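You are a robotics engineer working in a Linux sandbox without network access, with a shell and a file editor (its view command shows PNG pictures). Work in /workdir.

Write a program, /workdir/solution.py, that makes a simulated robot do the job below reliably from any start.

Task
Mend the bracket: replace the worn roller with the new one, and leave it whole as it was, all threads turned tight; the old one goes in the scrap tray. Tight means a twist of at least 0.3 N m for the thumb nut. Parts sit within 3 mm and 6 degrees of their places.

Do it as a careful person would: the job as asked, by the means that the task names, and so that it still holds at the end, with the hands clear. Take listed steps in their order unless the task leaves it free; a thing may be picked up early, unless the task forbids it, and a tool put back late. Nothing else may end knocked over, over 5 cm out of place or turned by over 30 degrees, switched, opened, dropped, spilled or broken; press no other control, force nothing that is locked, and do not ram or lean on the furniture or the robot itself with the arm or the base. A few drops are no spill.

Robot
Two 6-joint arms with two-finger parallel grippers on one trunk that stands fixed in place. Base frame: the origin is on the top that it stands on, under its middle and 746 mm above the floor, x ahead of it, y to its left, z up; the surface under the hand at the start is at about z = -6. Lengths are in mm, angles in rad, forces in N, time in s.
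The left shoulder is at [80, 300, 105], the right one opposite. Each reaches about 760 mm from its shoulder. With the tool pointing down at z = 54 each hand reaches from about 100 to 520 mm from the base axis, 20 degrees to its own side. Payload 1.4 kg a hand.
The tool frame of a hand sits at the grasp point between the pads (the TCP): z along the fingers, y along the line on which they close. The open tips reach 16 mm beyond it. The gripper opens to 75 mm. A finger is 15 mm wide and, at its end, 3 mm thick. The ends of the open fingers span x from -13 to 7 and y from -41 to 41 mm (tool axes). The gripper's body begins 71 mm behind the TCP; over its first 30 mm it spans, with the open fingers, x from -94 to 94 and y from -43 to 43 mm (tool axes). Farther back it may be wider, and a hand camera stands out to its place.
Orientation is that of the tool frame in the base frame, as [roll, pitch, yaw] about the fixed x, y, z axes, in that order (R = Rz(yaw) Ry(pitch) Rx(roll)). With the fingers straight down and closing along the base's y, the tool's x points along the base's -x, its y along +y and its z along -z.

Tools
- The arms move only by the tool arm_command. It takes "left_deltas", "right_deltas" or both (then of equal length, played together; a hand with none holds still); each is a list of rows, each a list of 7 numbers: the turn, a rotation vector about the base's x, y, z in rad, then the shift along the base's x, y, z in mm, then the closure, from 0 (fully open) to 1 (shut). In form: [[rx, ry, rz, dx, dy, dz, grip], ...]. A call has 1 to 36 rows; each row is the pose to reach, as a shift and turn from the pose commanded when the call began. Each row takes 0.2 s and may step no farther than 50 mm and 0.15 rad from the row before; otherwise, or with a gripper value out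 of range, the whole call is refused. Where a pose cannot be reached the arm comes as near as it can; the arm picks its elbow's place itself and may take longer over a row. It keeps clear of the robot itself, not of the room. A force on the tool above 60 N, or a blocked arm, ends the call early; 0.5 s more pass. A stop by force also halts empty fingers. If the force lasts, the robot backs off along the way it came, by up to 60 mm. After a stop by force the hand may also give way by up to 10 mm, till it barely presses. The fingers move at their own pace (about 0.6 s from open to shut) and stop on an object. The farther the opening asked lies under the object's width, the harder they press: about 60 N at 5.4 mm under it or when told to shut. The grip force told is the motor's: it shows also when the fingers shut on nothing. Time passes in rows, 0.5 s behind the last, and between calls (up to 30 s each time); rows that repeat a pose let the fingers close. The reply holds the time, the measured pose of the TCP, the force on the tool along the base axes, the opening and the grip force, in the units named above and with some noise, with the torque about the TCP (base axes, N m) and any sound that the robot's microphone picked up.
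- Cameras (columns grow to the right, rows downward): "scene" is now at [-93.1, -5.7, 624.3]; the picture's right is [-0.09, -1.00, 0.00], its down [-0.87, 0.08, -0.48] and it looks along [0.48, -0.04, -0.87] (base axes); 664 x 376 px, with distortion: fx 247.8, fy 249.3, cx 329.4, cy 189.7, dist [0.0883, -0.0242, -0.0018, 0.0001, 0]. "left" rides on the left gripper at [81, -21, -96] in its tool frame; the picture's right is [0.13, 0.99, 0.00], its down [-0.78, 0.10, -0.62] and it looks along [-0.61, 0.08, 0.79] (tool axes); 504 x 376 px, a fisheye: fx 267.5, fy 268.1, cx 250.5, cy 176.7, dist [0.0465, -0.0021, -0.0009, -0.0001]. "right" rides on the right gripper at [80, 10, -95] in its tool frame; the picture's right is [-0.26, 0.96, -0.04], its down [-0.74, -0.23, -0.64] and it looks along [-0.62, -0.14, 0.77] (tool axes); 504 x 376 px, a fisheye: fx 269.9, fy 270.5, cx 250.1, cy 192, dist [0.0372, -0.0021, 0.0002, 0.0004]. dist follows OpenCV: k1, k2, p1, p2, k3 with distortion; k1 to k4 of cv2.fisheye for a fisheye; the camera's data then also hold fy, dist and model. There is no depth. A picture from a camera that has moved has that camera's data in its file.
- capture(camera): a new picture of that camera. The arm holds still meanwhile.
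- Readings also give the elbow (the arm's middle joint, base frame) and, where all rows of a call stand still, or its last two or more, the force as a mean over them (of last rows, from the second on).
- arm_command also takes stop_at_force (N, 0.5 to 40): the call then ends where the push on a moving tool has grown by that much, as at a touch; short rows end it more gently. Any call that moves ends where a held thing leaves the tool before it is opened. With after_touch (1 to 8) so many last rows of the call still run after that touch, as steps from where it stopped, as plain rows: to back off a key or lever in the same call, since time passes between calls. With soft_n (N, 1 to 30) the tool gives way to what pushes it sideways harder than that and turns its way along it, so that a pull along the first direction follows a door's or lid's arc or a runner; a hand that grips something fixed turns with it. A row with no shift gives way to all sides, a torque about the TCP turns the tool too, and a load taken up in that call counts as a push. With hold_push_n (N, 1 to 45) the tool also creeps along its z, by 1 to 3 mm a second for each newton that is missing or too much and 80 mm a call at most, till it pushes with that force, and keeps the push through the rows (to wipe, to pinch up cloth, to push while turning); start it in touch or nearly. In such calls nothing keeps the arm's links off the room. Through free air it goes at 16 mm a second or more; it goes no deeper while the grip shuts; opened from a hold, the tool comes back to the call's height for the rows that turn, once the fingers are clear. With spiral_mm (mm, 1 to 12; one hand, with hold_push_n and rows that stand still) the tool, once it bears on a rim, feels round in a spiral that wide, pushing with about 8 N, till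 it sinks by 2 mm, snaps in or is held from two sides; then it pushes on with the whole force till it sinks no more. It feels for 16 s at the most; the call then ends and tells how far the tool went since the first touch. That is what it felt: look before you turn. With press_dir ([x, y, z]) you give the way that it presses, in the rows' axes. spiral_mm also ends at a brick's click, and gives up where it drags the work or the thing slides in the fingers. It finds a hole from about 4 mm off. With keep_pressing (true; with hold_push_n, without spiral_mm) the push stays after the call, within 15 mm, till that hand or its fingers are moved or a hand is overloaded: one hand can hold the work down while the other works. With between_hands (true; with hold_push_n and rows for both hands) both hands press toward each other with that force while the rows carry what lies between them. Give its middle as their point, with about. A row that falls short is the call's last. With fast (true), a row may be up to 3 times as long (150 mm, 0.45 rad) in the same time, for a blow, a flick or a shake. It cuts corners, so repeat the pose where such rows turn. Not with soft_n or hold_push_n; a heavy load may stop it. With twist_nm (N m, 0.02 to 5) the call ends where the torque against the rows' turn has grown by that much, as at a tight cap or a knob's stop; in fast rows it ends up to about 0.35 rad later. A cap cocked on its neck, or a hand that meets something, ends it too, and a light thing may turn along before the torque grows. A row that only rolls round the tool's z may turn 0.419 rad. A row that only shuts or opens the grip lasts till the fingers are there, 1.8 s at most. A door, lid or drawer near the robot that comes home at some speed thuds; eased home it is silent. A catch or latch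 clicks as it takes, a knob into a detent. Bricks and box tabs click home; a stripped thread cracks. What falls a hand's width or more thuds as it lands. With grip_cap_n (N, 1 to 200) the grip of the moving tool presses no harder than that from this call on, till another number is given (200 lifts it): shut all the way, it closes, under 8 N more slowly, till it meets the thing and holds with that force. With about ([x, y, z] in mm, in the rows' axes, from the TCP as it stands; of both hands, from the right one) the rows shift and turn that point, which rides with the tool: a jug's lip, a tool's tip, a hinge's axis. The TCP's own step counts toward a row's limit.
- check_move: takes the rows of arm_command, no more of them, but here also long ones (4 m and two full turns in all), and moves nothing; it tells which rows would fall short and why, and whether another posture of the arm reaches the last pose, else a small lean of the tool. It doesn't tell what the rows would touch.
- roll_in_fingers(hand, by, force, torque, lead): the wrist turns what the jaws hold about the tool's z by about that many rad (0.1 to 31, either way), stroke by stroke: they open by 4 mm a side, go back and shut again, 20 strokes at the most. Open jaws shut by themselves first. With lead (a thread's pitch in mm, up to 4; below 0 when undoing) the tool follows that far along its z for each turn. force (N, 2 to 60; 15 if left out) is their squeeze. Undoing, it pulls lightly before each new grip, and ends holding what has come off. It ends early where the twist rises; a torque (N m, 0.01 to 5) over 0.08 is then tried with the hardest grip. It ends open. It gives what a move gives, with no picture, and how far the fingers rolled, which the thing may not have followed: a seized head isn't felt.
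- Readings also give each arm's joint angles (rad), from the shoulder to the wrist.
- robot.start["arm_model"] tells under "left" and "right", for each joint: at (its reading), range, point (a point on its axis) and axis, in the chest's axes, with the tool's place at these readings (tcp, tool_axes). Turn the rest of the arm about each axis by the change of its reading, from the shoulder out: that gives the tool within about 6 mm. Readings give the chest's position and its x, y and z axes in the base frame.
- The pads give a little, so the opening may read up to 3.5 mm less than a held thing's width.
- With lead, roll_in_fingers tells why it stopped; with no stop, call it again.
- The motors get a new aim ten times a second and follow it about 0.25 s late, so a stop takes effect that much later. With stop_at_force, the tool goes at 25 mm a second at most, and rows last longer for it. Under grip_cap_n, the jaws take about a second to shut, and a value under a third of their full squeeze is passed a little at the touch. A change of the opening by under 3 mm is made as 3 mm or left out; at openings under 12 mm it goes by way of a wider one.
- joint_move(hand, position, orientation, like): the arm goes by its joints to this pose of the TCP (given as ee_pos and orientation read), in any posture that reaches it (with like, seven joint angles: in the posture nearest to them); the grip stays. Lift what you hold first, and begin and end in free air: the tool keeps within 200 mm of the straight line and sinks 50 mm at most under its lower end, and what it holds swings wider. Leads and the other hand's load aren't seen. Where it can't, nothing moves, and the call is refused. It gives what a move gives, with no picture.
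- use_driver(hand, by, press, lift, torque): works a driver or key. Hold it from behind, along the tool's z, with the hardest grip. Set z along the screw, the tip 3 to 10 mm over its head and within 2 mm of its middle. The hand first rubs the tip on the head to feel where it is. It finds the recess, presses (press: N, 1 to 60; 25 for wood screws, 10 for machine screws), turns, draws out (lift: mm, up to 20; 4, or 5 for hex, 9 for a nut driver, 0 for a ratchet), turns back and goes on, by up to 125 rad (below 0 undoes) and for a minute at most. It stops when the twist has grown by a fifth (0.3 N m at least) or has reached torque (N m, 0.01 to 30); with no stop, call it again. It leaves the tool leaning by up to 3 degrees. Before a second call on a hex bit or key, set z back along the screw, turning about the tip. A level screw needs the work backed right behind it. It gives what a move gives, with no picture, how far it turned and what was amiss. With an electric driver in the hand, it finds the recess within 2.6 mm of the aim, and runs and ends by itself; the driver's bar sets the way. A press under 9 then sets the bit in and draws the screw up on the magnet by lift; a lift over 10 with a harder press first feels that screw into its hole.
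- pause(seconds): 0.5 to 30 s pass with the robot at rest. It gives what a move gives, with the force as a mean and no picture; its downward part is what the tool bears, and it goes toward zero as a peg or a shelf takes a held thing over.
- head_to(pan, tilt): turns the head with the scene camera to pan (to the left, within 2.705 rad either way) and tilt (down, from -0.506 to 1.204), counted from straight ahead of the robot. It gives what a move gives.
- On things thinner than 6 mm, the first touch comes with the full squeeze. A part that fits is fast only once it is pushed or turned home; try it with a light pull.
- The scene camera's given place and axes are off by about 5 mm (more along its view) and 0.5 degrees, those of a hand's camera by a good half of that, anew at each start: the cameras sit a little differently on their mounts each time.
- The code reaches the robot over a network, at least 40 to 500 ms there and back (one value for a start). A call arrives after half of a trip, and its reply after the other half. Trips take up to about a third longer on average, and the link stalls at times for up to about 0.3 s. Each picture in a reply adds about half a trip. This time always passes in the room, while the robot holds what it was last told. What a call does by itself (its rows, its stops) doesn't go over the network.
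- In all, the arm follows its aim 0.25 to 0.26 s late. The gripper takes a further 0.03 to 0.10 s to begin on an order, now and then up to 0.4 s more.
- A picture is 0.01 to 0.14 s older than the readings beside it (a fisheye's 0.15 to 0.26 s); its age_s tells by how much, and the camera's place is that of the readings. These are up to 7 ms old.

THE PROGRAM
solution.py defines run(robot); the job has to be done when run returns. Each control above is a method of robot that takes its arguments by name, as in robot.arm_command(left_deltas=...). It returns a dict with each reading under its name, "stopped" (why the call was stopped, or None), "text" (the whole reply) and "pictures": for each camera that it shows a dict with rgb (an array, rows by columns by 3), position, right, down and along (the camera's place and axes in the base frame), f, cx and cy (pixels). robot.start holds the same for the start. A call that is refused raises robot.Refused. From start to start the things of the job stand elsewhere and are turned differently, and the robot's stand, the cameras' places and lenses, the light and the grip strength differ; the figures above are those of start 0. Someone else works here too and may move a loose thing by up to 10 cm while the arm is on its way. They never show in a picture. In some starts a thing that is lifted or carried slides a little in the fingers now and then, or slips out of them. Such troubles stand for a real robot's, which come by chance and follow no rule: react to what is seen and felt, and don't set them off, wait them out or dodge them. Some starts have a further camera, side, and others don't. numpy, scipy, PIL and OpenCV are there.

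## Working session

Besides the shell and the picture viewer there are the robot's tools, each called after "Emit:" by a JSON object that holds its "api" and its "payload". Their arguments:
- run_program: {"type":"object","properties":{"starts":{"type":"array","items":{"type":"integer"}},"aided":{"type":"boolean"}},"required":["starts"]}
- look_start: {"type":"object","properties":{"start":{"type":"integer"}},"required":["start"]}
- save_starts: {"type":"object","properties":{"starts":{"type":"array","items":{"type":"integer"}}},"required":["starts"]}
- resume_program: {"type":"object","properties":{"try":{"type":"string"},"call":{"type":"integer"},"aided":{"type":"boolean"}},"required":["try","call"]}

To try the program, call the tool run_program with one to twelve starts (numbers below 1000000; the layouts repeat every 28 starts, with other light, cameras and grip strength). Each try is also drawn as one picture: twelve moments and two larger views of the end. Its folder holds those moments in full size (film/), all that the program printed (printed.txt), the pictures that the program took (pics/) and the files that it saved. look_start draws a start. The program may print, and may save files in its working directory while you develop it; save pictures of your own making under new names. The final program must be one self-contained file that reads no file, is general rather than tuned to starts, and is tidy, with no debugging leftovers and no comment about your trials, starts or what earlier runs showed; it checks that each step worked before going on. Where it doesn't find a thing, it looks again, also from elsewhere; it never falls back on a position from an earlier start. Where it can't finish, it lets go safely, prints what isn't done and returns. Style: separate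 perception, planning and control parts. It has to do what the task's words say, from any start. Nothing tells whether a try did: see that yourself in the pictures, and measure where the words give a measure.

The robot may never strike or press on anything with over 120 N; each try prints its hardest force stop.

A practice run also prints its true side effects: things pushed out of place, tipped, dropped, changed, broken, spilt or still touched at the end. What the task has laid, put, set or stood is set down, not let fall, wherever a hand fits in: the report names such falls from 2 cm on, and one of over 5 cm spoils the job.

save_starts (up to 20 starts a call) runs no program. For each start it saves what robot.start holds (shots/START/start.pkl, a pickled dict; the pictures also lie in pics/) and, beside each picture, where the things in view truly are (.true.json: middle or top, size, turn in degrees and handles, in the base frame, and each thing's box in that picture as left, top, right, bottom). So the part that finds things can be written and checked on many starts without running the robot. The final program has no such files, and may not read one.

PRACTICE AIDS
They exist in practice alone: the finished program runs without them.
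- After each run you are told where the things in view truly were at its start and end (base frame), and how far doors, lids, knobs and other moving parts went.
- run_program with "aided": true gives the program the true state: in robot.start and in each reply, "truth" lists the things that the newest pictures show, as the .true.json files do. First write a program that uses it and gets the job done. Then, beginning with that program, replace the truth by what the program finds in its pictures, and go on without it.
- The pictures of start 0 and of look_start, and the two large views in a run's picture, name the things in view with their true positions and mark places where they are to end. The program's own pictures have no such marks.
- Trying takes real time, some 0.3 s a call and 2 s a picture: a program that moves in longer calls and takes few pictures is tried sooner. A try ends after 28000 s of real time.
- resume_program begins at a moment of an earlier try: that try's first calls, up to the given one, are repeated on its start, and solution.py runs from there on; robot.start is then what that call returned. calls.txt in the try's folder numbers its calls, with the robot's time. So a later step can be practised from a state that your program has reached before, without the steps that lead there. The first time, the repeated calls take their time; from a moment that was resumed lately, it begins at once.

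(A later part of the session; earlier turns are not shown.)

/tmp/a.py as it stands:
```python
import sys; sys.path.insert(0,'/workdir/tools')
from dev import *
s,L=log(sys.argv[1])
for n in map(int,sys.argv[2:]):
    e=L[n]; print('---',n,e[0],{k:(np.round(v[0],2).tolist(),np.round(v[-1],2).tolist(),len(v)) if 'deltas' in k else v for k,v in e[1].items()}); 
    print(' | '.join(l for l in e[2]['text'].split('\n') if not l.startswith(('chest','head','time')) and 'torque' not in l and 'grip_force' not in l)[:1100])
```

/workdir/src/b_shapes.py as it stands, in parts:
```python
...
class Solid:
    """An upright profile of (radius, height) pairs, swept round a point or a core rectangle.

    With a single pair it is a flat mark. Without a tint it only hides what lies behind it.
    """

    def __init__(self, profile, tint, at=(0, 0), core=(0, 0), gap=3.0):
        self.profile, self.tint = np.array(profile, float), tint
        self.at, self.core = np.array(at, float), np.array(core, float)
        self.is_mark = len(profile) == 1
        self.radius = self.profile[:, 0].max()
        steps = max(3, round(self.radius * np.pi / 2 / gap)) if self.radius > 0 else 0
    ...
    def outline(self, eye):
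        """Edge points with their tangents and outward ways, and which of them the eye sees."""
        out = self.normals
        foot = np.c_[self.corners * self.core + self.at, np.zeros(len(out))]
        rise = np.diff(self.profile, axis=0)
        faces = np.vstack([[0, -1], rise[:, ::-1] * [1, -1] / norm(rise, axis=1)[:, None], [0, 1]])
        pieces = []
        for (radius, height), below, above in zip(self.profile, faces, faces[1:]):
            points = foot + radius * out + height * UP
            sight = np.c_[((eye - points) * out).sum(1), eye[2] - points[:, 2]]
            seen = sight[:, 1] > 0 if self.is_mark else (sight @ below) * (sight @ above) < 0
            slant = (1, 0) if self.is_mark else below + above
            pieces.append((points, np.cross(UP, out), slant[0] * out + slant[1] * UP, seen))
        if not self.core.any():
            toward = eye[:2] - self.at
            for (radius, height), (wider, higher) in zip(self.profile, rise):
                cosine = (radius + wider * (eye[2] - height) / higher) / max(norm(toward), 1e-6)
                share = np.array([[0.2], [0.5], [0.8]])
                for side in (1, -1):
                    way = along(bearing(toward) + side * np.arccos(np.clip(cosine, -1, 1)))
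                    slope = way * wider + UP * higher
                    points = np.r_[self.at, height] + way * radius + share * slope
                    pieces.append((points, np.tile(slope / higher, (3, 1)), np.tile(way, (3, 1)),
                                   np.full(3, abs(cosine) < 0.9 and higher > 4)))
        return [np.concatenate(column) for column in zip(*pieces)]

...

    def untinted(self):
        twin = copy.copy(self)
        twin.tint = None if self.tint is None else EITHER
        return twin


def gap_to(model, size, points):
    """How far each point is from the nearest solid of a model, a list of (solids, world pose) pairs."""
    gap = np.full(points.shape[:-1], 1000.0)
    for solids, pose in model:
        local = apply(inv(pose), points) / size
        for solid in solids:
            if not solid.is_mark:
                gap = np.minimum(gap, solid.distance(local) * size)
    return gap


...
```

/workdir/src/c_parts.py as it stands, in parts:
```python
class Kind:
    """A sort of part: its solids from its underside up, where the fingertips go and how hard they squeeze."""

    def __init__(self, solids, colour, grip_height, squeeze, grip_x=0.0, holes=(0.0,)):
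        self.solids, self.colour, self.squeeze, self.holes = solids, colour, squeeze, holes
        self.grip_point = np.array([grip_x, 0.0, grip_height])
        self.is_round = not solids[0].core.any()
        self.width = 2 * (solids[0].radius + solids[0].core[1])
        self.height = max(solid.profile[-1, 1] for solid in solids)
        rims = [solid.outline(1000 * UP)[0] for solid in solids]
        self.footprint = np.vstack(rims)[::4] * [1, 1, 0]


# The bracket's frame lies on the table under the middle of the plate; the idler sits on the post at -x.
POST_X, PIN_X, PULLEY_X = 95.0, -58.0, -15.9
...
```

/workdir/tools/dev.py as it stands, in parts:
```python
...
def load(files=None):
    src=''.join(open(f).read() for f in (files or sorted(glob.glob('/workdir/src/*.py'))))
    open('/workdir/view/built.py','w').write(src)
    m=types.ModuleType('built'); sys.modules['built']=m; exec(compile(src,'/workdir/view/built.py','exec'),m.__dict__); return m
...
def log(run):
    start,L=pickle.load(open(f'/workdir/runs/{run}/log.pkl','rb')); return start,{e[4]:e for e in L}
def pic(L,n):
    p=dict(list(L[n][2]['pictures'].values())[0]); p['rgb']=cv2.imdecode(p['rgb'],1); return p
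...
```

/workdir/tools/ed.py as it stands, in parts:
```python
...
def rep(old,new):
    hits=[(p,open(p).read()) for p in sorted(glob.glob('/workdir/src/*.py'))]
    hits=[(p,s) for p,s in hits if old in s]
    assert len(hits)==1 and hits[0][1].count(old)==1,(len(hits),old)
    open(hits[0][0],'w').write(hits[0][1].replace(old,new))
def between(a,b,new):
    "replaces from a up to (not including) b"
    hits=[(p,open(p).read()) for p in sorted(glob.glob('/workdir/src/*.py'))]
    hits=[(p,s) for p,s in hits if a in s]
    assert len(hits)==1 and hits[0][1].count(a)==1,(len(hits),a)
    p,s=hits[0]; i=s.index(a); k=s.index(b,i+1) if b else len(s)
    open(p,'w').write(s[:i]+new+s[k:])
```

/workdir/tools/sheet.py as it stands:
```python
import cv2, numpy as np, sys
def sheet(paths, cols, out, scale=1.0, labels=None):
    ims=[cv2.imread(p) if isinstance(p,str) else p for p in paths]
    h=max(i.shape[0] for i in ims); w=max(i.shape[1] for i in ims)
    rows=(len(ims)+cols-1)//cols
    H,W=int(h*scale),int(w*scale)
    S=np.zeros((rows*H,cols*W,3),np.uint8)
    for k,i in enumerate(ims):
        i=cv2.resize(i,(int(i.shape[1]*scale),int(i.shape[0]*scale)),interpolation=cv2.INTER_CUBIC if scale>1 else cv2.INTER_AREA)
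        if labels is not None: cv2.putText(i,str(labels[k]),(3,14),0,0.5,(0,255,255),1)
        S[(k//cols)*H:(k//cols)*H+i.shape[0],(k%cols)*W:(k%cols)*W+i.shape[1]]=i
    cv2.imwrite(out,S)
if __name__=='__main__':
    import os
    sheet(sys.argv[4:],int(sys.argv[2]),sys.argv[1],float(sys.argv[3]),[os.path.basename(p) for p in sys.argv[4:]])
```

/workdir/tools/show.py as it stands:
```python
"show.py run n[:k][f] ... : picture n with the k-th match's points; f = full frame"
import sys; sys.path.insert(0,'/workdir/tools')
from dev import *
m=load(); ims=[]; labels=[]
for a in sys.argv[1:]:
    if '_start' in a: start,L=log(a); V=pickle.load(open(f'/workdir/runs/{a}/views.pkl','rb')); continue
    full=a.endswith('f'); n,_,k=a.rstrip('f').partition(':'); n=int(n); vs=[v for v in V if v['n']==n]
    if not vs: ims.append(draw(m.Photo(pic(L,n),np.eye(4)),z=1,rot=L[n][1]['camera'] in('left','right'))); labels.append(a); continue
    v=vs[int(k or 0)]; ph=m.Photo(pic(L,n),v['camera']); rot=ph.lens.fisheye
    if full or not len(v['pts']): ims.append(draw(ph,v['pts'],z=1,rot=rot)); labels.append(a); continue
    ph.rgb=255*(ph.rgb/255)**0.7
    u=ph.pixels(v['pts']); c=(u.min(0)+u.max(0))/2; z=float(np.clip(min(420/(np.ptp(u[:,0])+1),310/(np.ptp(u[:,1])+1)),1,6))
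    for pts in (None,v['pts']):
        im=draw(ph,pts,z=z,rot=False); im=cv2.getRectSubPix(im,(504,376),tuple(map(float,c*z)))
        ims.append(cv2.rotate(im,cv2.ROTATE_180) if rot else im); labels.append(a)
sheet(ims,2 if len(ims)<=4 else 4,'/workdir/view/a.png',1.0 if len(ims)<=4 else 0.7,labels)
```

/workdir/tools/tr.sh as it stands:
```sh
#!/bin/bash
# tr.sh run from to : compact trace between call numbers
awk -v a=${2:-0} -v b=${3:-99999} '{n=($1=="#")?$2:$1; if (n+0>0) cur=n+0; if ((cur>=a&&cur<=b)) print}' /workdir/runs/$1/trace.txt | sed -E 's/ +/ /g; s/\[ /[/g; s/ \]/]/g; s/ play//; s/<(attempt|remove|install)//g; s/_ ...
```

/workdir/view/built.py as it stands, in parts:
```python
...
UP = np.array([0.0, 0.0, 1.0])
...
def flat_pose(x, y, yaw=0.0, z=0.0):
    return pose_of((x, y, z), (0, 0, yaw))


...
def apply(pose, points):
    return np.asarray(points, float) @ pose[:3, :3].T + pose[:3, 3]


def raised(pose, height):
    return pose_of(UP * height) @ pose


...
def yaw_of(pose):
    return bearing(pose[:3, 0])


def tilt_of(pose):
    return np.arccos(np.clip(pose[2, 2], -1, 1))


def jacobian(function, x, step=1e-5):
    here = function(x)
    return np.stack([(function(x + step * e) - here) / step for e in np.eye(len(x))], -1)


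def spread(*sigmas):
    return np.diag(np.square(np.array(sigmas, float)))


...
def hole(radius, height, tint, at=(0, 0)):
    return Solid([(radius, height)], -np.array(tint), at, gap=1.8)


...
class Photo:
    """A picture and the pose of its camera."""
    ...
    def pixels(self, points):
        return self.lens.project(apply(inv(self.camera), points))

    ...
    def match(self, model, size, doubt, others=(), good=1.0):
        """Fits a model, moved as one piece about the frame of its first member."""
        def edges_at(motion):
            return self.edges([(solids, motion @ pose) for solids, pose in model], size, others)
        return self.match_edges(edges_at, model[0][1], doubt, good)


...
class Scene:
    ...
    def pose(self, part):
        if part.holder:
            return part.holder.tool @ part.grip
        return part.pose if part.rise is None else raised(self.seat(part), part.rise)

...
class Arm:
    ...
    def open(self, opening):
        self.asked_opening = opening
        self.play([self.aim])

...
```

```bash
cd /workdir && W=230 tools/tr.sh 020_start98 1030 1052 | cut -c1-200; W=170 tools/tr.sh 020_start105 317 341 | grep -v "match \[br" | tail -14;  W=190 tools/tr.sh 020_start105 575 700 | grep -v "match \[br" | awk '/check_move/{c++; if(c>3&&c%30)next}1' | head -60
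```

```text
 1030 [move<pick_up<fetch] r tips [72. -143.8 29.7] F [0.6 -0.7 0.3] Tz -0.01 o 43.0
 1031 match [fit<spot] n=62 q=0.87 [0.9 -0.3 -0.1 -0. 0. -0.]
 1031 spot thumb nut True [362.8 -258.7 -1.9]
 1032 [move<pick_up<fetch] r tips [71.8 -143.5 29.2] F [0.4 -0.4 0.4] Tz -0.01 o 43.0
 1033 [move<pick_up<fetch] r tips [72.5 -142.8 8.9] F [0.8 -0.2 0.] Tz 0.01 o 43.0
 1034 [settle<pick_up<fetch] r tips [72. -143.4 7.] F [-1.7 -1. -0.7] Tz -0.01 o 43.0
 1035 [shut<grip<pick_up] r tips [72.4 -143.8 6.1] F [-0.4 -0.3 0.4] Tz 0.01 o 26.2
 1036 [move<pick_up<fetch] r tips [72. -144.3 24.9] F [-1.1 0. -0.4] Tz 0.0 o 26.2 part [72.4 -143.6 16.7]
 1038 [travel<go_to_rest<make_way] r tips [33.1 -264. 193.6] F [-0.4 0.8 -0.6] Tz -0.05 o 26.2 part [34.1 -262.8 185.6]
 1039 [travel<hover<touch_plate] l tips [-215.5 -39.7 161.5] F [-0.1 -0.6 0.1] Tz -0.01 o 74.9
 1040 match [bracket] n=705 q=0.85 [0.1 0.9 -0.7 0. 0.1 0.1]
 1041 [move<touch_plate<plate_held] l tips [-137. -38.8 159.2] F [-2.5 1. -1.1] Tz 0.03 o 47.3
 1042 [move<touch_plate<plate_held] l tips [-134.9 -40.5 48.] F [0.4 -1.3 0.8] Tz -0.01 o 15.1
 1043 match [bracket] n=664 q=0.82 [0. -1.2 -0.1 -0. 0. -0.1]
 1044 [move<touch_plate<plate_held] l tips [-133.8 -40.3 30.7] F [0.4 -0.3 0.5] Tz 0.0 o 15.1
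 1045 [settle<touch_plate<plate_held] l tips [-133. -40.5 29.6] F [-0.6 0.7 0.3] Tz 0.0 o 15.1
 1046 [settle<touch_plate<plate_held] l tips [-130.8 -39.7 31.7] F [-0.4 0.5 0.1] Tz -0.05 o 15.1
 # 1047 check_move ['right hand would fall short: row 5, 6, 7, 8, 9, 10, 11, 12, 13, 14 (row 5: the arm would meet the other arm; short by 12.0 mm and 0.367 rad; another posture of the arm reaches the
While trying to fit the thumb nut: the hands would be in each other's way
 1049 [move<travel<hover] l tips [-131.7 -39.2 136.1] F [-0.6 0.8 -1.2] Tz 0.0 o 15.1
 1050 [travel<hover<touch_plate] l tips [-212. -38.5 163.3] F [-0.6 0.5 0.5] Tz -0.02 o 74.9
 1051 match [bracket] n=706 q=0.85 [-0.2 -0.8 -0.5 0. 0.1 -0.1]
 1052 [move<touch_plate<plate_held] l tips [-133.1 -40.2 162.2] F [-0.4 -0.8 1.2] Tz 0.03 o 43.0
 328 [move<draw_off<take_off] r tips [-94.5 -0.3 115.] F [-3.3 -2. -2.2] Tz 0.02 o 18.7 part [-94.3 -0.4 107.3]
 329 [move<draw_off<take_off] r tips [-98.5 1. 129.9] F [-2. -2.4 -1.7] Tz 0.04 o 18.7 part [-98.5 1. 122.2]
 331 [travel<lay_aside] r tips [478.1 3. 145.] F [-1. 2.4 -2.] Tz 0.0 o 18.7 part [478. 2.9 137.4]
 333 [move<set_down<lay_aside] r tips [480.2 3.7 28.9] F [-0.3 -1.3 0.7] Tz -0.02 o 18.7 part [480.1 3.6 21.2]
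 334 match [gauge<set_down] n=23 q=1.00 [-0.3 -0.2 -0.3 -0. -0.2 -0.]
 334 gauge True r tips [479.5 2.9 27.7] F [-0.3 -1.3 0.7] Tz -0.02 o 18.7 part [479.2 2.3 19.9]
 335 [move<set_down<lay_aside] r tips [479.2 3.1 16.7] F [1.3 -1.2 0.2] Tz 0.01 o 18.7 part [478.9 2.5 9.]
 336 [move<set_down<lay_aside] r tips [479.8 2.4 10.2] F [0.1 0. 6.] Tz 0.01 o 18.7 part [479.6 1.8 2.4]
 337 [move<set_down<lay_aside] r tips [479.8 2.5 10.3] F [-0.2 -0.2 2.8] Tz 0.04 o 18.7 part [479.5 1.9 2.5]
 338 [open<let_go<release] r tips [480.8 3.8 9.2] F [0. 0.1 0.4] Tz 0.01 o 33.5
 339 [move<set_down<lay_aside] r tips [478.5 0.9 51.7] F [1.5 0.5 -0.2] Tz 0.03 o 33.5
 340 match [fit<spot] n=42 q=0.97 [-0.3 -0.8 0.2 -0. 0. 0.]
 340 spot spacer True [142.6 -546.1 2.5]
== step 7 take off the retaining ring call 340 t 649.9 size 0.9445 bracket [374.74 -156.64 -120.94]
 575 match [height_over_seat<look_at_post] n=48 q=0.79 [0.1 -0. -0.4 -0. 0. -0.]
== step 11 fit the spacer call 575 t 960.3 size 0.9433 bracket [376.23 -156.51 -120.71]
 577 [travel<pick_up<fetch] r tips [481.9 -1.2 85.3] F [0.7 0. 0.3] Tz 0.0 o 74.9
 578 match [fit<spot] n=42 q=0.98 [1.3 2.1 -0. -0. 0. 0.]
 578 spot spacer True [144.9 -546.6 2.4]
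 579 [move<pick_up<fetch] r tips [481.9 0.1 26.7] F [-0.1 0. 1.5] Tz 0.0 o 35.9
 580 [settle<pick_up<fetch] r tips [481.2 0.6 24.8] F [-0.1 -0.4 0.2] Tz -0.01 o 35.9
 581 match [fit<spot] n=42 q=0.09 [-10.3 -7. -0.1 0. -0. 0.]
 581 match [fit<spot] n=9 q=0.45 [-16.3 5.4 -0.2 0. -0. 0.]
 581 match [fit<spot] n=26 q=0.26 [-2.6 -5.2 -0.2 0. -0. -0.]
 581 spot spacer False 
 583 [move<travel<pick_up] r tips [480.4 0.1 135.2] F [0.5 1.1 -1.3] Tz -0.02 o 35.9
 584 [travel<pick_up<fetch] r tips [481.5 0.5 84.8] F [0.1 0.8 0.7] Tz -0.04 o 74.9
 585 match [fit<spot] n=42 q=0.13 [-4.1 -9.5 0. -0. 0. -0.]
 585 match [fit<spot] n=42 q=0.00 [0. 0. 0. 0. 0. 0.]
 585 match [fit<spot] n=42 q=0.69 [5.8 -0.9 0.5 0. -0. 0.]
 585 spot spacer True [512.4 -656.9 0.5]
 587 [move<travel<pick_up] r tips [481. 0.1 136.] F [0.2 1.3 -1.8] Tz -0.02 o 74.9
 588 [travel<pick_up<fetch] r tips [383.7 394.9 78.9] F [2.7 -2.4 0.7] Tz 0.01 o 74.9
 589 match [fit<spot] n=42 q=0.38 [3.5 1. 0.1 0. 0. -0.]
 589 match [fit<spot] n=42 q=0.51 [14.4 -18.1 -1.5 -0. -0. -0.]
 589 match [fit<spot] n=42 q=0.66 [0.8 0.4 -0.2 -0. 0. 0.]
 589 spot spacer True [638.2 -595. -0.2]
 591 [move<travel<pick_up] r tips [382.9 394.2 134.4] F [-2.2 1.3 0.2] Tz -0.07 o 74.9
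 592 [travel<pick_up<fetch] r tips [258.3 476.2 74.] F [3.1 -1. 0.8] Tz 0.01 o 74.9
 593 match [fit<spot] n=42 q=0.29 [-3.3 14.6 0.1 -0. -0. -0.]
 593 match [fit<spot] n=42 q=0.36 [15.4 -5.4 0.6 0. 0. -0.]
 593 match [fit<spot] n=42 q=0.60 [-19.7 -7.3 0. 0. -0. -0.]
 593 match [fit<spot] n=42 q=0.37 [-4.2 -2.5 -0.9 -0. 0. -0.]
 593 match [fit<spot] n=42 q=0.40 [-0.3 -6.2 -1.1 -0. 0. -0.]
 593 match [fit<spot] n=42 q=0.36 [-5.3 2.3 -0.5 -0. 0. -0.]
 593 spot spacer False 
 594 match [fit<spot] n=20 q=0.63 [-13.3 15.3 -0.6 -0. 0. 0.]
 594 match [fit<spot] n=16 q=0.61 [-2.3 5.8 0.1 0. -0. 0.]
 594 match [fit<spot] n=42 q=0.80 [-4.7 13.7 -0. -0. 0. 0.]
 594 spot spacer True [427.3 280.7 -0.]
 595 [move<travel<go_to_rest] r tips [258. 476. 134.] F [4.7 -2. 1.2] Tz 0.01 o 74.9
 596 [travel<go_to_rest<make_way] r tips [198.8 -36.7 191.] F [0.5 -0.6 -0.6] Tz -0.01 o 74.9
 598 [travel<pick_up<fetch] l tips [-426.7 -190.3 82.4] F [1.6 0.3 -0.2] Tz 0.01 o 74.9
 599 match [fit<spot] n=17 q=0.59 [20.3 2.6 0.4 -0. 0. -0.]
 599 match [fit<spot] n=19 q=0.63 [3.2 4.9 0.1 0. -0. -0.]
 599 match [fit<spot] n=42 q=0.01 [-0.8 3. 0. -0. -0. 0.]
 599 spot spacer False 
 600 match [fit<spot] n=42 q=0.06 [4.7 -2.7 -0. 0. 0. -0.]
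 600 spot spacer False 
 601 match [fit<spot] n=15 q=0.60 [0.4 -1.6 0. -0. 0. -0.]
 601 spot spacer False 
 602 [move<travel<go_to_rest] l tips [-426.3 -190.8 133.6] F [-0.6 -0.1 -0.6] Tz -0.01 o 74.9
 603 [travel<go_to_rest<make_way] l tips [-348.1 -360. 190.9] F [-0.4 -0.7 -0.3] Tz 0.0 o 74.9
 604 [travel<look_around<search] r tips [103. -243.1 191.8] F [0. 0.4 -0.1] Tz -0.02 o 74.9
 605 match [fit<spot] n=42 q=0.52 [25.9 -1.3 -0.3 -0. 0. -0.]
 605 match [fit<spot] n=42 q=0.30 [6. -5.1 -0.1 0. 0. -0.]
 605 match [fit<spot] n=42 q=0.51 [-23.3 1.1 0.3 -0. 0. -0.]
 605 spot spacer False 
 606 [travel<look_around<search] r tips [140.2 -91.5 191.5] F [0.4 -0.5 0.2] Tz -0.02 o 74.9
 607 match [fit<spot] n=42 q=0.37 [6.9 -25.7 -1.9 -0. 0. -0.]
 607 spot spacer False 
 608 [travel<look_around<search] r tips [275. -10.3 192.7] F [0.5 0.1 1.2] Tz -0.03 o 74.9
 609 spot spacer False 
 610 [travel<look_around<search] r tips [425.6 -51.8 191.6] F [-0.7 -0.1 0.4] Tz 0.0 o 74.9
```

```bash
cd /workdir && python tools/show.py 020_start105 578f 581f 585:2f 594:2f; grep -n "spot spacer True\|While\|shut<grip" runs/020_start105/trace.txt | sed -E 's/ +/ /g' | cut -c1-150 | tail -42; python /tmp/a.py 020_start98 1037 | cut -c1-600
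```

```text
106: 107 play [shut<grip<regrip_nut] r tips [-94.9 0.7 112.1] err [-0.9 0. -1.3 -1.6 1. 4.9] F [1.1 0.6 0.9] Tz -0.03 o 28.3
113: 114 play [shut<grip<regrip_nut] r tips [-95.2 0.4 112.9] err [-0.5 0.2 -1.6 -1.6 -2.1 4.7] F [1.6 1.1 2.3] Tz -0.02 o 27.3
120: 121 play [shut<grip<regrip_nut] r tips [-94.8 0.9 112.9] err [-1. 0. -1. -0.9 0.2 2.8] F [0.9 1.8 0.9] Tz 0.01 o 27.8
127: 128 play [shut<grip<regrip_nut] r tips [-95.3 0. 113.1] err [-0.1 0.3 -0.9 0.4 0.1 4.7] F [-0.4 -0.8 0. ] Tz -0.01 o 28.3
161: 163 play [shut<grip<unscrew] r tips [ 94.3 -0.2 105.5] err [ 0.6 0.3 -0. -0.1 0.5 -3.6] F [ 0.6 -0.4 1.3] Tz 0.02 o 28.1
168: 171 play [shut<grip<regrip_nut] r tips [ 93.9 -1.1 106. ] err [ 1.5 -0.1 0.1 1.4 1.1 -4.6] F [-0.8 -0.2 -0.1] Tz 0.02 o 28.3
175: 178 play [shut<grip<regrip_nut] r tips [ 94.9 -0.5 107.3] err [ 0.4 -0.3 -0.5 1.1 1.4 -1.6] F [1.1 0.9 0.8] Tz -0.05 o 28.3
182: 185 play [shut<grip<regrip_nut] r tips [ 95.3 -0.2 107.1] err [-0. -0.3 0.3 2.9 0.6 -1.7] F [-0.6 0. -0.3] Tz -0.07 o 28.3
189: 192 play [shut<grip<regrip_nut] r tips [ 94.7 -0.9 108.2] err [ 0.8 -0.4 -0.1 2.7 0.6 -2.7] F [0.9 0.7 0. ] Tz -0.02 o 28.3
196: 199 play [shut<grip<regrip_nut] r tips [ 95.1 -0.2 109. ] err [ 0.1 -0.2 -0.3 0.5 -1.5 2.3] F [-1.4 0.7 -0.8] Tz -0.04 o 28.1
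203: 206 play [shut<grip<regrip_nut] r tips [ 94.7 -0.5 109.2] err [ 0.5 -0.1 0.1 0.5 2.7 -2.5] F [-0.6 -0.3 -0.7] Tz -0.02 o 28.1
210: 213 play [shut<grip<regrip_nut] r tips [ 95. 0.1 110. ] err [-0.1 0. -0.1 -1.7 0.7 0.5] F [1.5 0.2 1.3] Tz 0.0 o 27.8
237: 241 play [shut<grip<take_off] r tips [-95.1 0.1 92.1] err [-0.2 0. -1.1 -0.1 -2.4 -4. ] F [-0.1 0.8 -0.2] Tz 0.01 o 19.5
258: 261 play [shut<grip<take_off] r tips [95.8 -0.9 90.2] err [ 1.1 0.1 0.4 0. 4.9 -4.6] F [-0.2 0.5 1.5] Tz 0.04 o 20.8
279: 281 play [shut<grip<take_off] r tips [-69.3 -0.9 81.8] err [ 0.7 0.8 0.7 -4.5 1.7 -5.9] F [-0.5 -0.5 -0.3] Tz -0.01 o 23.9
301: 302 play [shut<grip<take_off] r tips [ 0.4 -0.4 70.6] err [ 0.3 0.4 0.8 -2.1 -0.4 2.9] F [0. 0.3 0.7] Tz 0.0 o 27.8
325: 325 play [shut<grip<take_off] r tips [-96. -1.4 64.2] err [-0.3 1.6 -2.3 -4.3 -2.6 0. ] F [2.6 1.7 1.6] Tz -0.02 o 18.7
340: 340 spot spacer True [ 142.6 -546.1 2.5]
357: 358 play [shut<grip<pull_off_ring] r tips [-94.5 0.8 52.6] err [-0.9 0.1 -0.6 -1.9 -3.1 5.8] F [-0.3 0.3 0.1] Tz 0.0 o 26.3
388: 387 play [shut<grip<take_off] r tips [-94.8 0.2 37.4] err [ 0.2 -0.3 0.8 -1.8 6. -1. ] F [-0.6 0.2 -0.2] Tz 0.0 o 51.7
420: 418 play [shut<grip<pick_up] l tips [ -71.1 -269.4 14.7] err [-0.3 0.1 -0.2 -1.8 -1.9 1.2] F [ 0.9 -0.3 -0.4] Tz -0.03 o 51.2
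510: 506 play [shut<grip<pick_up] r tips [339.9 -84.6 13.9] err [ 0.1 -0.2 0.5 -1.2 -1.4 -0.1] F [-0.4 0. -0.2] Tz 0.02 o 51.7
547: 536 play [shut<grip<pick_up] r tips [485.6 -55.4 5.5] err [ 0.7 -0.3 0.1 -0.7 2.8 6.2] F [-0.2 0.1 0. ] Tz 0.0 o 25.7
596: 578 spot spacer True [ 144.9 -546.6 2.4]
608: 585 spot spacer True [ 512.4 -656.9 0.5]
614: 589 spot spacer True [ 638.2 -595. -0.2]
627: 594 spot spacer True [427.3 280.7 -0. ]
656: 612 spot spacer True [374.9 467.9 0.4]
692: 630 spot spacer True [ 12.8 -43.8 0.1]
843:While trying to fit the spacer: the spacer is out of reach
855: 791 play [shut<grip<put_on_post] r tips [-94.7 -0.4 64.3] err [ 0. 0.4 -2.4 0.7 -8.4 2.5] F [-1.2 -0.8 0.7] Tz 0.01 o 10.9
857:While trying to fit the spacer: the fingers missed the spacer
869: 803 play [shut<grip<put_on_post] r tips [-96.2 0.3 62.6] err [-1.2 -0.4 -0.7 7. -5.4 -3.9] F [-0.3 -0.3 1.2] Tz 0.0 o 10.9
871:While trying to fit the spacer: the fingers missed the spacer
882: 814 play [shut<grip<put_on_post] r tips [-95. -0.5 65.1] err [-0.3 0.5 -3.1 3.6 -7.4 0.8] F [ 0. 1.4 -0.4] Tz 0.03 o 10.9
884:While trying to fit the spacer: the fingers missed the spacer
892: 820 spot spacer True [ 344.9 -113.4 13.8]
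899: 824 spot spacer True [ 560.9 -704. -0.1]
968: 859 spot spacer True [ 709.6 -435.4 -0.4]
970:While trying to fit the spacer: the spacer is out of reach
979: 868 play [shut<grip<put_on_post] r tips [-94.2 -1.3 62.8] err [ 0.5 1.3 -1. 0.6 1.5 -0.8] F [2.6 2.2 1.9] Tz 0.11 o 10.9
981:While trying to fit the spacer: the fingers missed the spacer
--- 1037 check_move {'right_deltas': ([0.01, -0.08, -0.13, -111.6, -41.14, 154.29, 1.0], [0.09, -0.07, 2.13, 7.71, 201.55, 71.89, 1.0], 23), 'left_deltas': ([-0.0, -0.01, 0.0, 0.26, 0.15, 1.2, 0.0], [0.4, -0.92, -2.21, 73.12, -344.59, -153.95, 0.0], 23)}
every row is in reach
```

View /workdir/view/a.png

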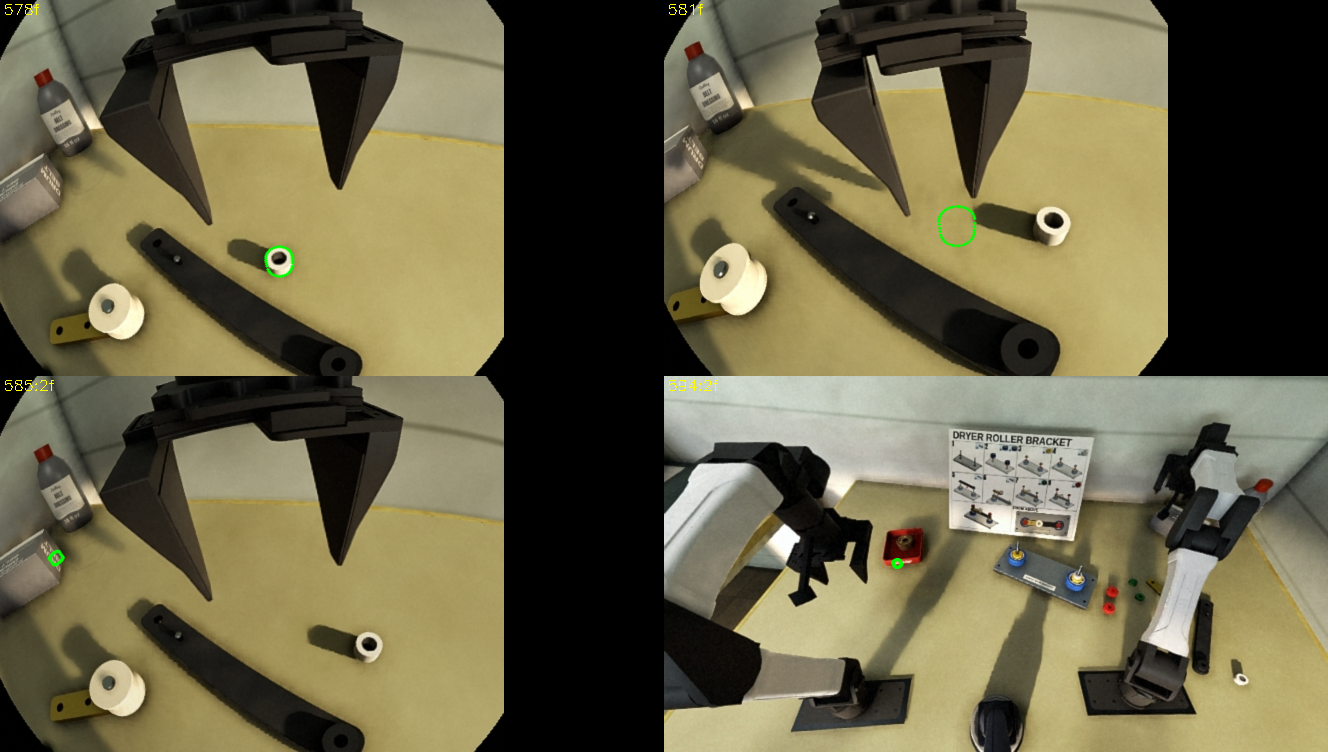

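```bash
cd /workdir && cat tools/ed.py tools/spotset.py tools/t_spot.py; python - <<'E'
import sys; sys.path.insert(0,'/workdir/tools')
from dev import *
ims=[];ls=[]
import os
m=load()
for run in sorted(os.listdir('runs')):
    if run[:3] not in('016','018','020'): continue
    V=pickle.load(open(f'runs/{run}/views.pkl','rb')); T=open(f'runs/{run}/trace.txt').read().split('\n')
    ns=[int(l.split()[0]) for l in T if 'spot spacer True' in l]
    if not ns: continue
    s,L=log(run); v=[v for v in V if v['n']==ns[0]][0]; ph=m.Photo(pic(L,ns[0]),v['camera']); c=ph.pixels(v['pose'][:3,3])
    ims.append(cv2.rotate(cv2.resize(cv2.getRectSubPix(ph.rgb.astype(np.uint8)[:,:,::-1].copy(),(70,70),tuple(map(float,c))),None,fx=2,fy=2,interpolation=cv2.INTER_CUBIC),cv2.ROTATE_180)); ls.append(run[9:])
sheet(ims,8,'view/a.png',1.0,ls)
E
```

```text
import glob
def rep(old,new):
    hits=[(p,open(p).read()) for p in sorted(glob.glob('/workdir/src/*.py'))]
    hits=[(p,s) for p,s in hits if old in s]
    assert len(hits)==1 and hits[0][1].count(old)==1,(len(hits),old)
    open(hits[0][0],'w').write(hits[0][1].replace(old,new))
def between(a,b,new):
    "replaces from a up to (not including) b"
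    hits=[(p,open(p).read()) for p in sorted(glob.glob('/workdir/src/*.py'))]
    hits=[(p,s) for p,s in hits if a in s]
    assert len(hits)==1 and hits[0][1].count(a)==1,(len(hits),a)
    p,s=hits[0]; i=s.index(a); k=s.index(b,i+1) if b else len(s)
    open(p,'w').write(s[:i]+new+s[k:])
"collects the spot/gauge/post fits of runs into view/spots.pkl"
import sys,re; sys.path.insert(0,'/workdir/tools')
from dev import *
K={'thumb nut':'NUT','bush':'BUSH','idler arm':'IDLER','axle brace':'BRACE','spacer':'SPACER','retaining ring':'RING','worn roller':'WORN_ROLLER','new roller':'ROLLER'}
out=[]
for run in sys.argv[1:]:
    start,L=log(run); V=pickle.load(open(f'/workdir/runs/{run}/views.pkl','rb')); T=open(f'/workdir/runs/{run}/trace.txt').read()
    for n,name,xyz in re.findall(r' (\d+) spot ([a-z ]+) True \[([^\]]*)\]',T):
        n=int(n); p=np.array(xyz.split(),float); vs=[v for v in V if v['tag'].startswith('_m<fit') or v['tag'].startswith('fit')]
        hit=[v for v in vs if np.linalg.norm(v['pose'][:3,3]-p)<0.2 and v['n']<=n]
        if not hit or not hit[-1]['n']: continue
        v=hit[-1]; P=dict(list(L[v['n']][2]['pictures'].values())[0])
        out.append(dict(run=run,n=v['n'],kind=K[name],pic=P,view=v,false=[w for w in vs if w['n']==v['n'] and np.linalg.norm(w['pose'][:3,3]-p)>40]))
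pickle.dump(out,open('/workdir/view/spots.pkl','wb')); print(len(out))
import sys; sys.path.insert(0,'/workdir/tools')
from dev import *
m=load(); S=pickle.load(open('/workdir/view/spots.pkl','rb'))
if len(sys.argv)>1: exec(open(sys.argv[1]).read(),m.__dict__)
res={}
for s in S:
    v=s['view']; P=dict(s['pic']); P['rgb']=cv2.imdecode(P['rgb'],1); ph=m.Photo(P,v['camera']); ph.blocked=np.unpackbits(v['blocked']).reshape(ph.blocked.shape); k=getattr(m,s['kind'])
    def f(w):
        r=ph.match([(k.solids,w['pose'])],w['size'],m.spread(3,3,.5,.002,.002,1e-4 if k.is_round else .03),(),good=0); return r.quality*(r.count>0.9*k.width),np.linalg.norm(r.offset[:3])
    res.setdefault(s['kind'],[]).append((*f(v),max([f(w)[0] for w in s['false']]+[0]),s['run'][4:]+':'+str(s['n'])))
for k,r in res.items():
    q=np.array([x[:3] for x in r]); print(k,len(r),'q',np.percentile(q[:,0],[0,5,25,50]),'shift',np.percentile(q[:,1],[50,95]),'false',np.sort(q[:,2])[-3:],[x[3] for x in sorted(r)[:2]])
```

View /workdir/view/a.png

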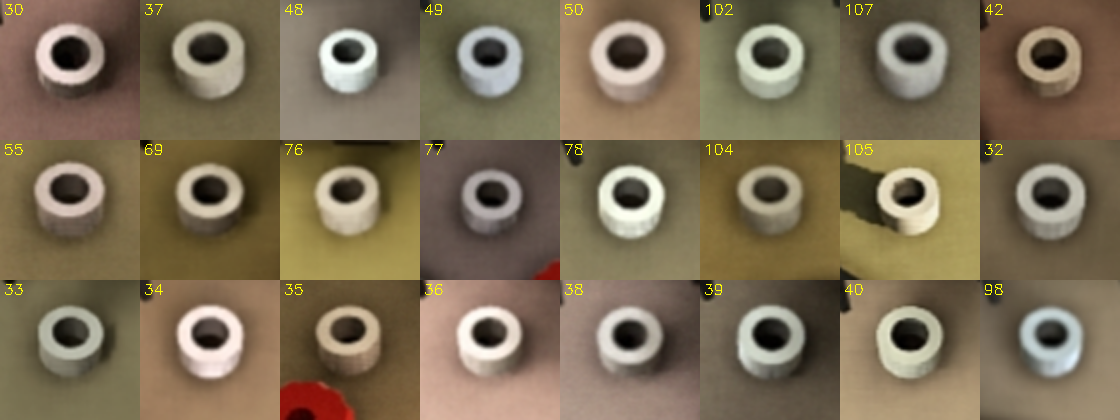

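```bash
cd /workdir && python tools/spotset.py $(ls runs | grep -E "^(018|020)") && cat > /tmp/c.py <<'E'
import sys; sys.path.insert(0,'/workdir/tools')
from dev import *
m=load(); S=pickle.load(open('/workdir/view/spots.pkl','rb')); ims=[]
for K,tints in (('SPACER',[m.LIGHT]),('RING',[m.LIGHT,m.YELLOW,(0.7,0.7,0)]),('BUSH',[m.LIGHT,m.GREEN,(0,1,0)])):
  k=getattr(m,K); res={}; ss=[s for s in S if s['kind']==K and '105' not in s['run']]
  for i,s in enumerate(ss[::max(1,len(ss)//24)]):
    v=s['view']; P=dict(s['pic']); P['rgb']=cv2.imdecode(P['rgb'],1); ph=m.Photo(P,v['camera']); ph.blocked=np.unpackbits(v['blocked']).reshape(ph.blocked.shape)
    if i%3==0 and i<24 and K!='SPACER':
        c=ph.pixels(v['pose'][:3,3]); ims.append(cv2.rotate(cv2.resize(cv2.getRectSubPix(ph.rgb.astype(np.uint8)[:,:,::-1].copy(),(70,70),tuple(map(float,c))),None,fx=2,fy=2,interpolation=cv2.INTER_CUBIC),cv2.ROTATE_180))
    for t in tints:
      for r in np.arange(3.5,7.6,0.5):
        mt=ph.match([([m.hole(r,k.height,t)],v['pose'])],v['size'],m.spread(.1,.1,.1,1e-4,1e-4,1e-4),good=0); res.setdefault((t,r),[]).append(mt.quality)
  for t in tints: print(K,t,np.array([np.mean(res[t,r]) for r in np.arange(3.5,7.6,0.5)]))
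sheet(ims,8,'view/a.png',1.0,['']*len(ims))
E
python /tmp/c.py
```

```text
628
SPACER (0.45, 0.55, 0.7) [0.03 0.03 0.02 0.08 0.47 0.99 0.98 0.56 0.01]
RING (0.45, 0.55, 0.7) [0.13 0.08 0.06 0.06 0.34 0.98 0.98 0.74 0.03]
RING (0.55, 0.45, -1) [0.1  0.07 0.07 0.17 0.55 0.94 0.87 0.42 0.02]
RING (0.7, 0.7, 0) [0.13 0.08 0.07 0.08 0.38 0.97 0.97 0.65 0.02]
BUSH (0.45, 0.55, 0.7) [0.24 0.92 0.96 0.9  0.17 0.12 0.12 0.11 0.09]
BUSH (-0.7, 1, -0.3) [0.65 0.9  0.86 0.37 0.06 0.06 0.04 0.03 0.01]
BUSH (0, 1, 0) [0.37 0.99 0.98 0.87 0.14 0.13 0.12 0.1  0.08]
```

View /workdir/view/a.png

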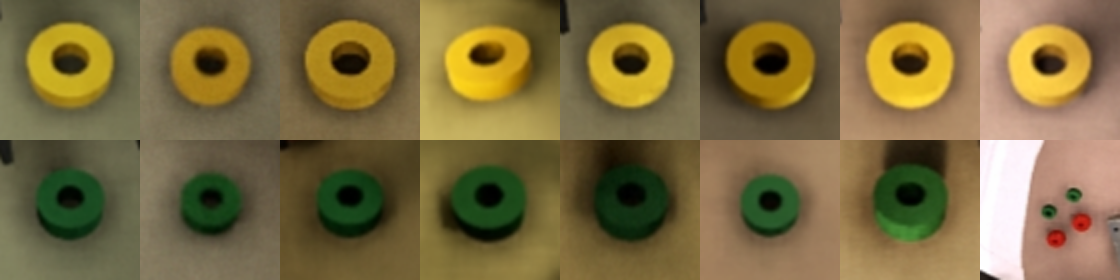

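```bash
cd /workdir && rm -rf /tmp/src020 && cp -r src /tmp/src020 && cat > /tmp/e1.py <<'E'
import sys; sys.path.insert(0,'/workdir/tools')
from ed import *
between("def tilt_of(pose):","def jacobian",'''def is_upright(pose):
    return pose[2, 2] > 0.9


def levelled(pose):
    return flat_pose(*pose[:2, 3], yaw_of(pose), pose[2, 3])


''')
rep("    With a single pair it is a flat mark. Without a tint it only hides what lies behind it.",
    "    With a single pair it is a flat mark, which at height 0 is on the underside. Without a tint it\n    only hides what lies behind it.")
rep("seen = sight[:, 1] > 0 if self.is_mark else","seen = (sight[:, 1] > 0) == (height > 0) if self.is_mark else")
between("    def untinted(self):","def gap_to",'''    def tinted(self, tint):
        twin = copy.copy(self)
        twin.tint = None if self.tint is None else tint
        return twin


''')
between("class Kind:","# The bracket's frame",'''def bore(radius, height, tint, x=0.0):
    return [hole(radius, end, tint, (x, 0)) for end in (0, height)]


class Kind:
    """A sort of part: its solids from its underside up, where the fingertips go and how hard they squeeze.

    Its falls are the rolls and pitches at which it may come to rest other than upright. A soft part
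    may be squashed by no more than its give.
    """

    def __init__(self, solids, colour, grip_height, squeeze, grip_x=0.0, holes=(0.0,), falls=((np.pi / 2, 0),),
                 give=np.inf):
        body = solids[0]
        self.solids, self.colour, self.squeeze = solids, colour, squeeze
        self.holes, self.falls, self.give = holes, falls, give
        self.grip_point = np.array([grip_x, 0.0, grip_height])
        self.middle = np.r_[body.at, body.profile[:, 1].mean()]
        self.is_round = not body.core.any()
        self.width, self.body_top = 2 * (body.radius + body.core[1]), body.profile[-1, 1]
        self.hull = np.vstack([solid.outline(1000 * UP)[0] for solid in solids])
        self.height = self.hull[:, 2].max()
        self.mounted = [body.tinted(colour)]  # how it looks on the bracket, with its holes filled
        self.mounted += [solid for solid in solids[1:] if solid.radius > 7 or solid.at[0] not in holes]

    def span(self, grasp):
        """Its size between the fingers of a tool at this pose in its frame."""
        return self.width if abs(grasp[2, 1]) < 0.7 else self.body_top

    def resting(self, pose, size, level=0.0):
        """The pose, raised or lowered till the part touches a level."""
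        return raised(pose, level - apply(pose, self.hull * size)[:, 2].min())


''') if False else None
E
python /tmp/e1.py; cat src/b_shapes.py | tail -22; head -12 src/c_parts.py
```

```text
def gap_to(model, size, points):
    """How far each point is from the nearest solid of a model, a list of (solids, world pose) pairs."""
    gap = np.full(points.shape[:-1], 1000.0)
    for solids, pose in model:
        local = apply(inv(pose), points) / size
        for solid in solids:
            if not solid.is_mark:
                gap = np.minimum(gap, solid.distance(local) * size)
    return gap


def drum(radius, low, high, bevel=0.0):
    if not bevel:
        return [(radius, low), (radius, high)]
    return [(radius - bevel, low), (radius, low + bevel), (radius, high - bevel), (radius - bevel, high)]


def hole(radius, height, tint, at=(0, 0)):
    return Solid([(radius, height)], -np.array(tint), at, gap=1.8)


class Kind:
    """A sort of part: its solids from its underside up, where the fingertips go and how hard they squeeze."""

    def __init__(self, solids, colour, grip_height, squeeze, grip_x=0.0, holes=(0.0,)):
        self.solids, self.colour, self.squeeze, self.holes = solids, colour, squeeze, holes
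        self.grip_point = np.array([grip_x, 0.0, grip_height])
        self.is_round = not solids[0].core.any()
        self.width = 2 * (solids[0].radius + solids[0].core[1])
        self.height = max(solid.profile[-1, 1] for solid in solids)
        rims = [solid.outline(1000 * UP)[0] for solid in solids]
        self.footprint = np.vstack(rims)[::4] * [1, 1, 0]
```

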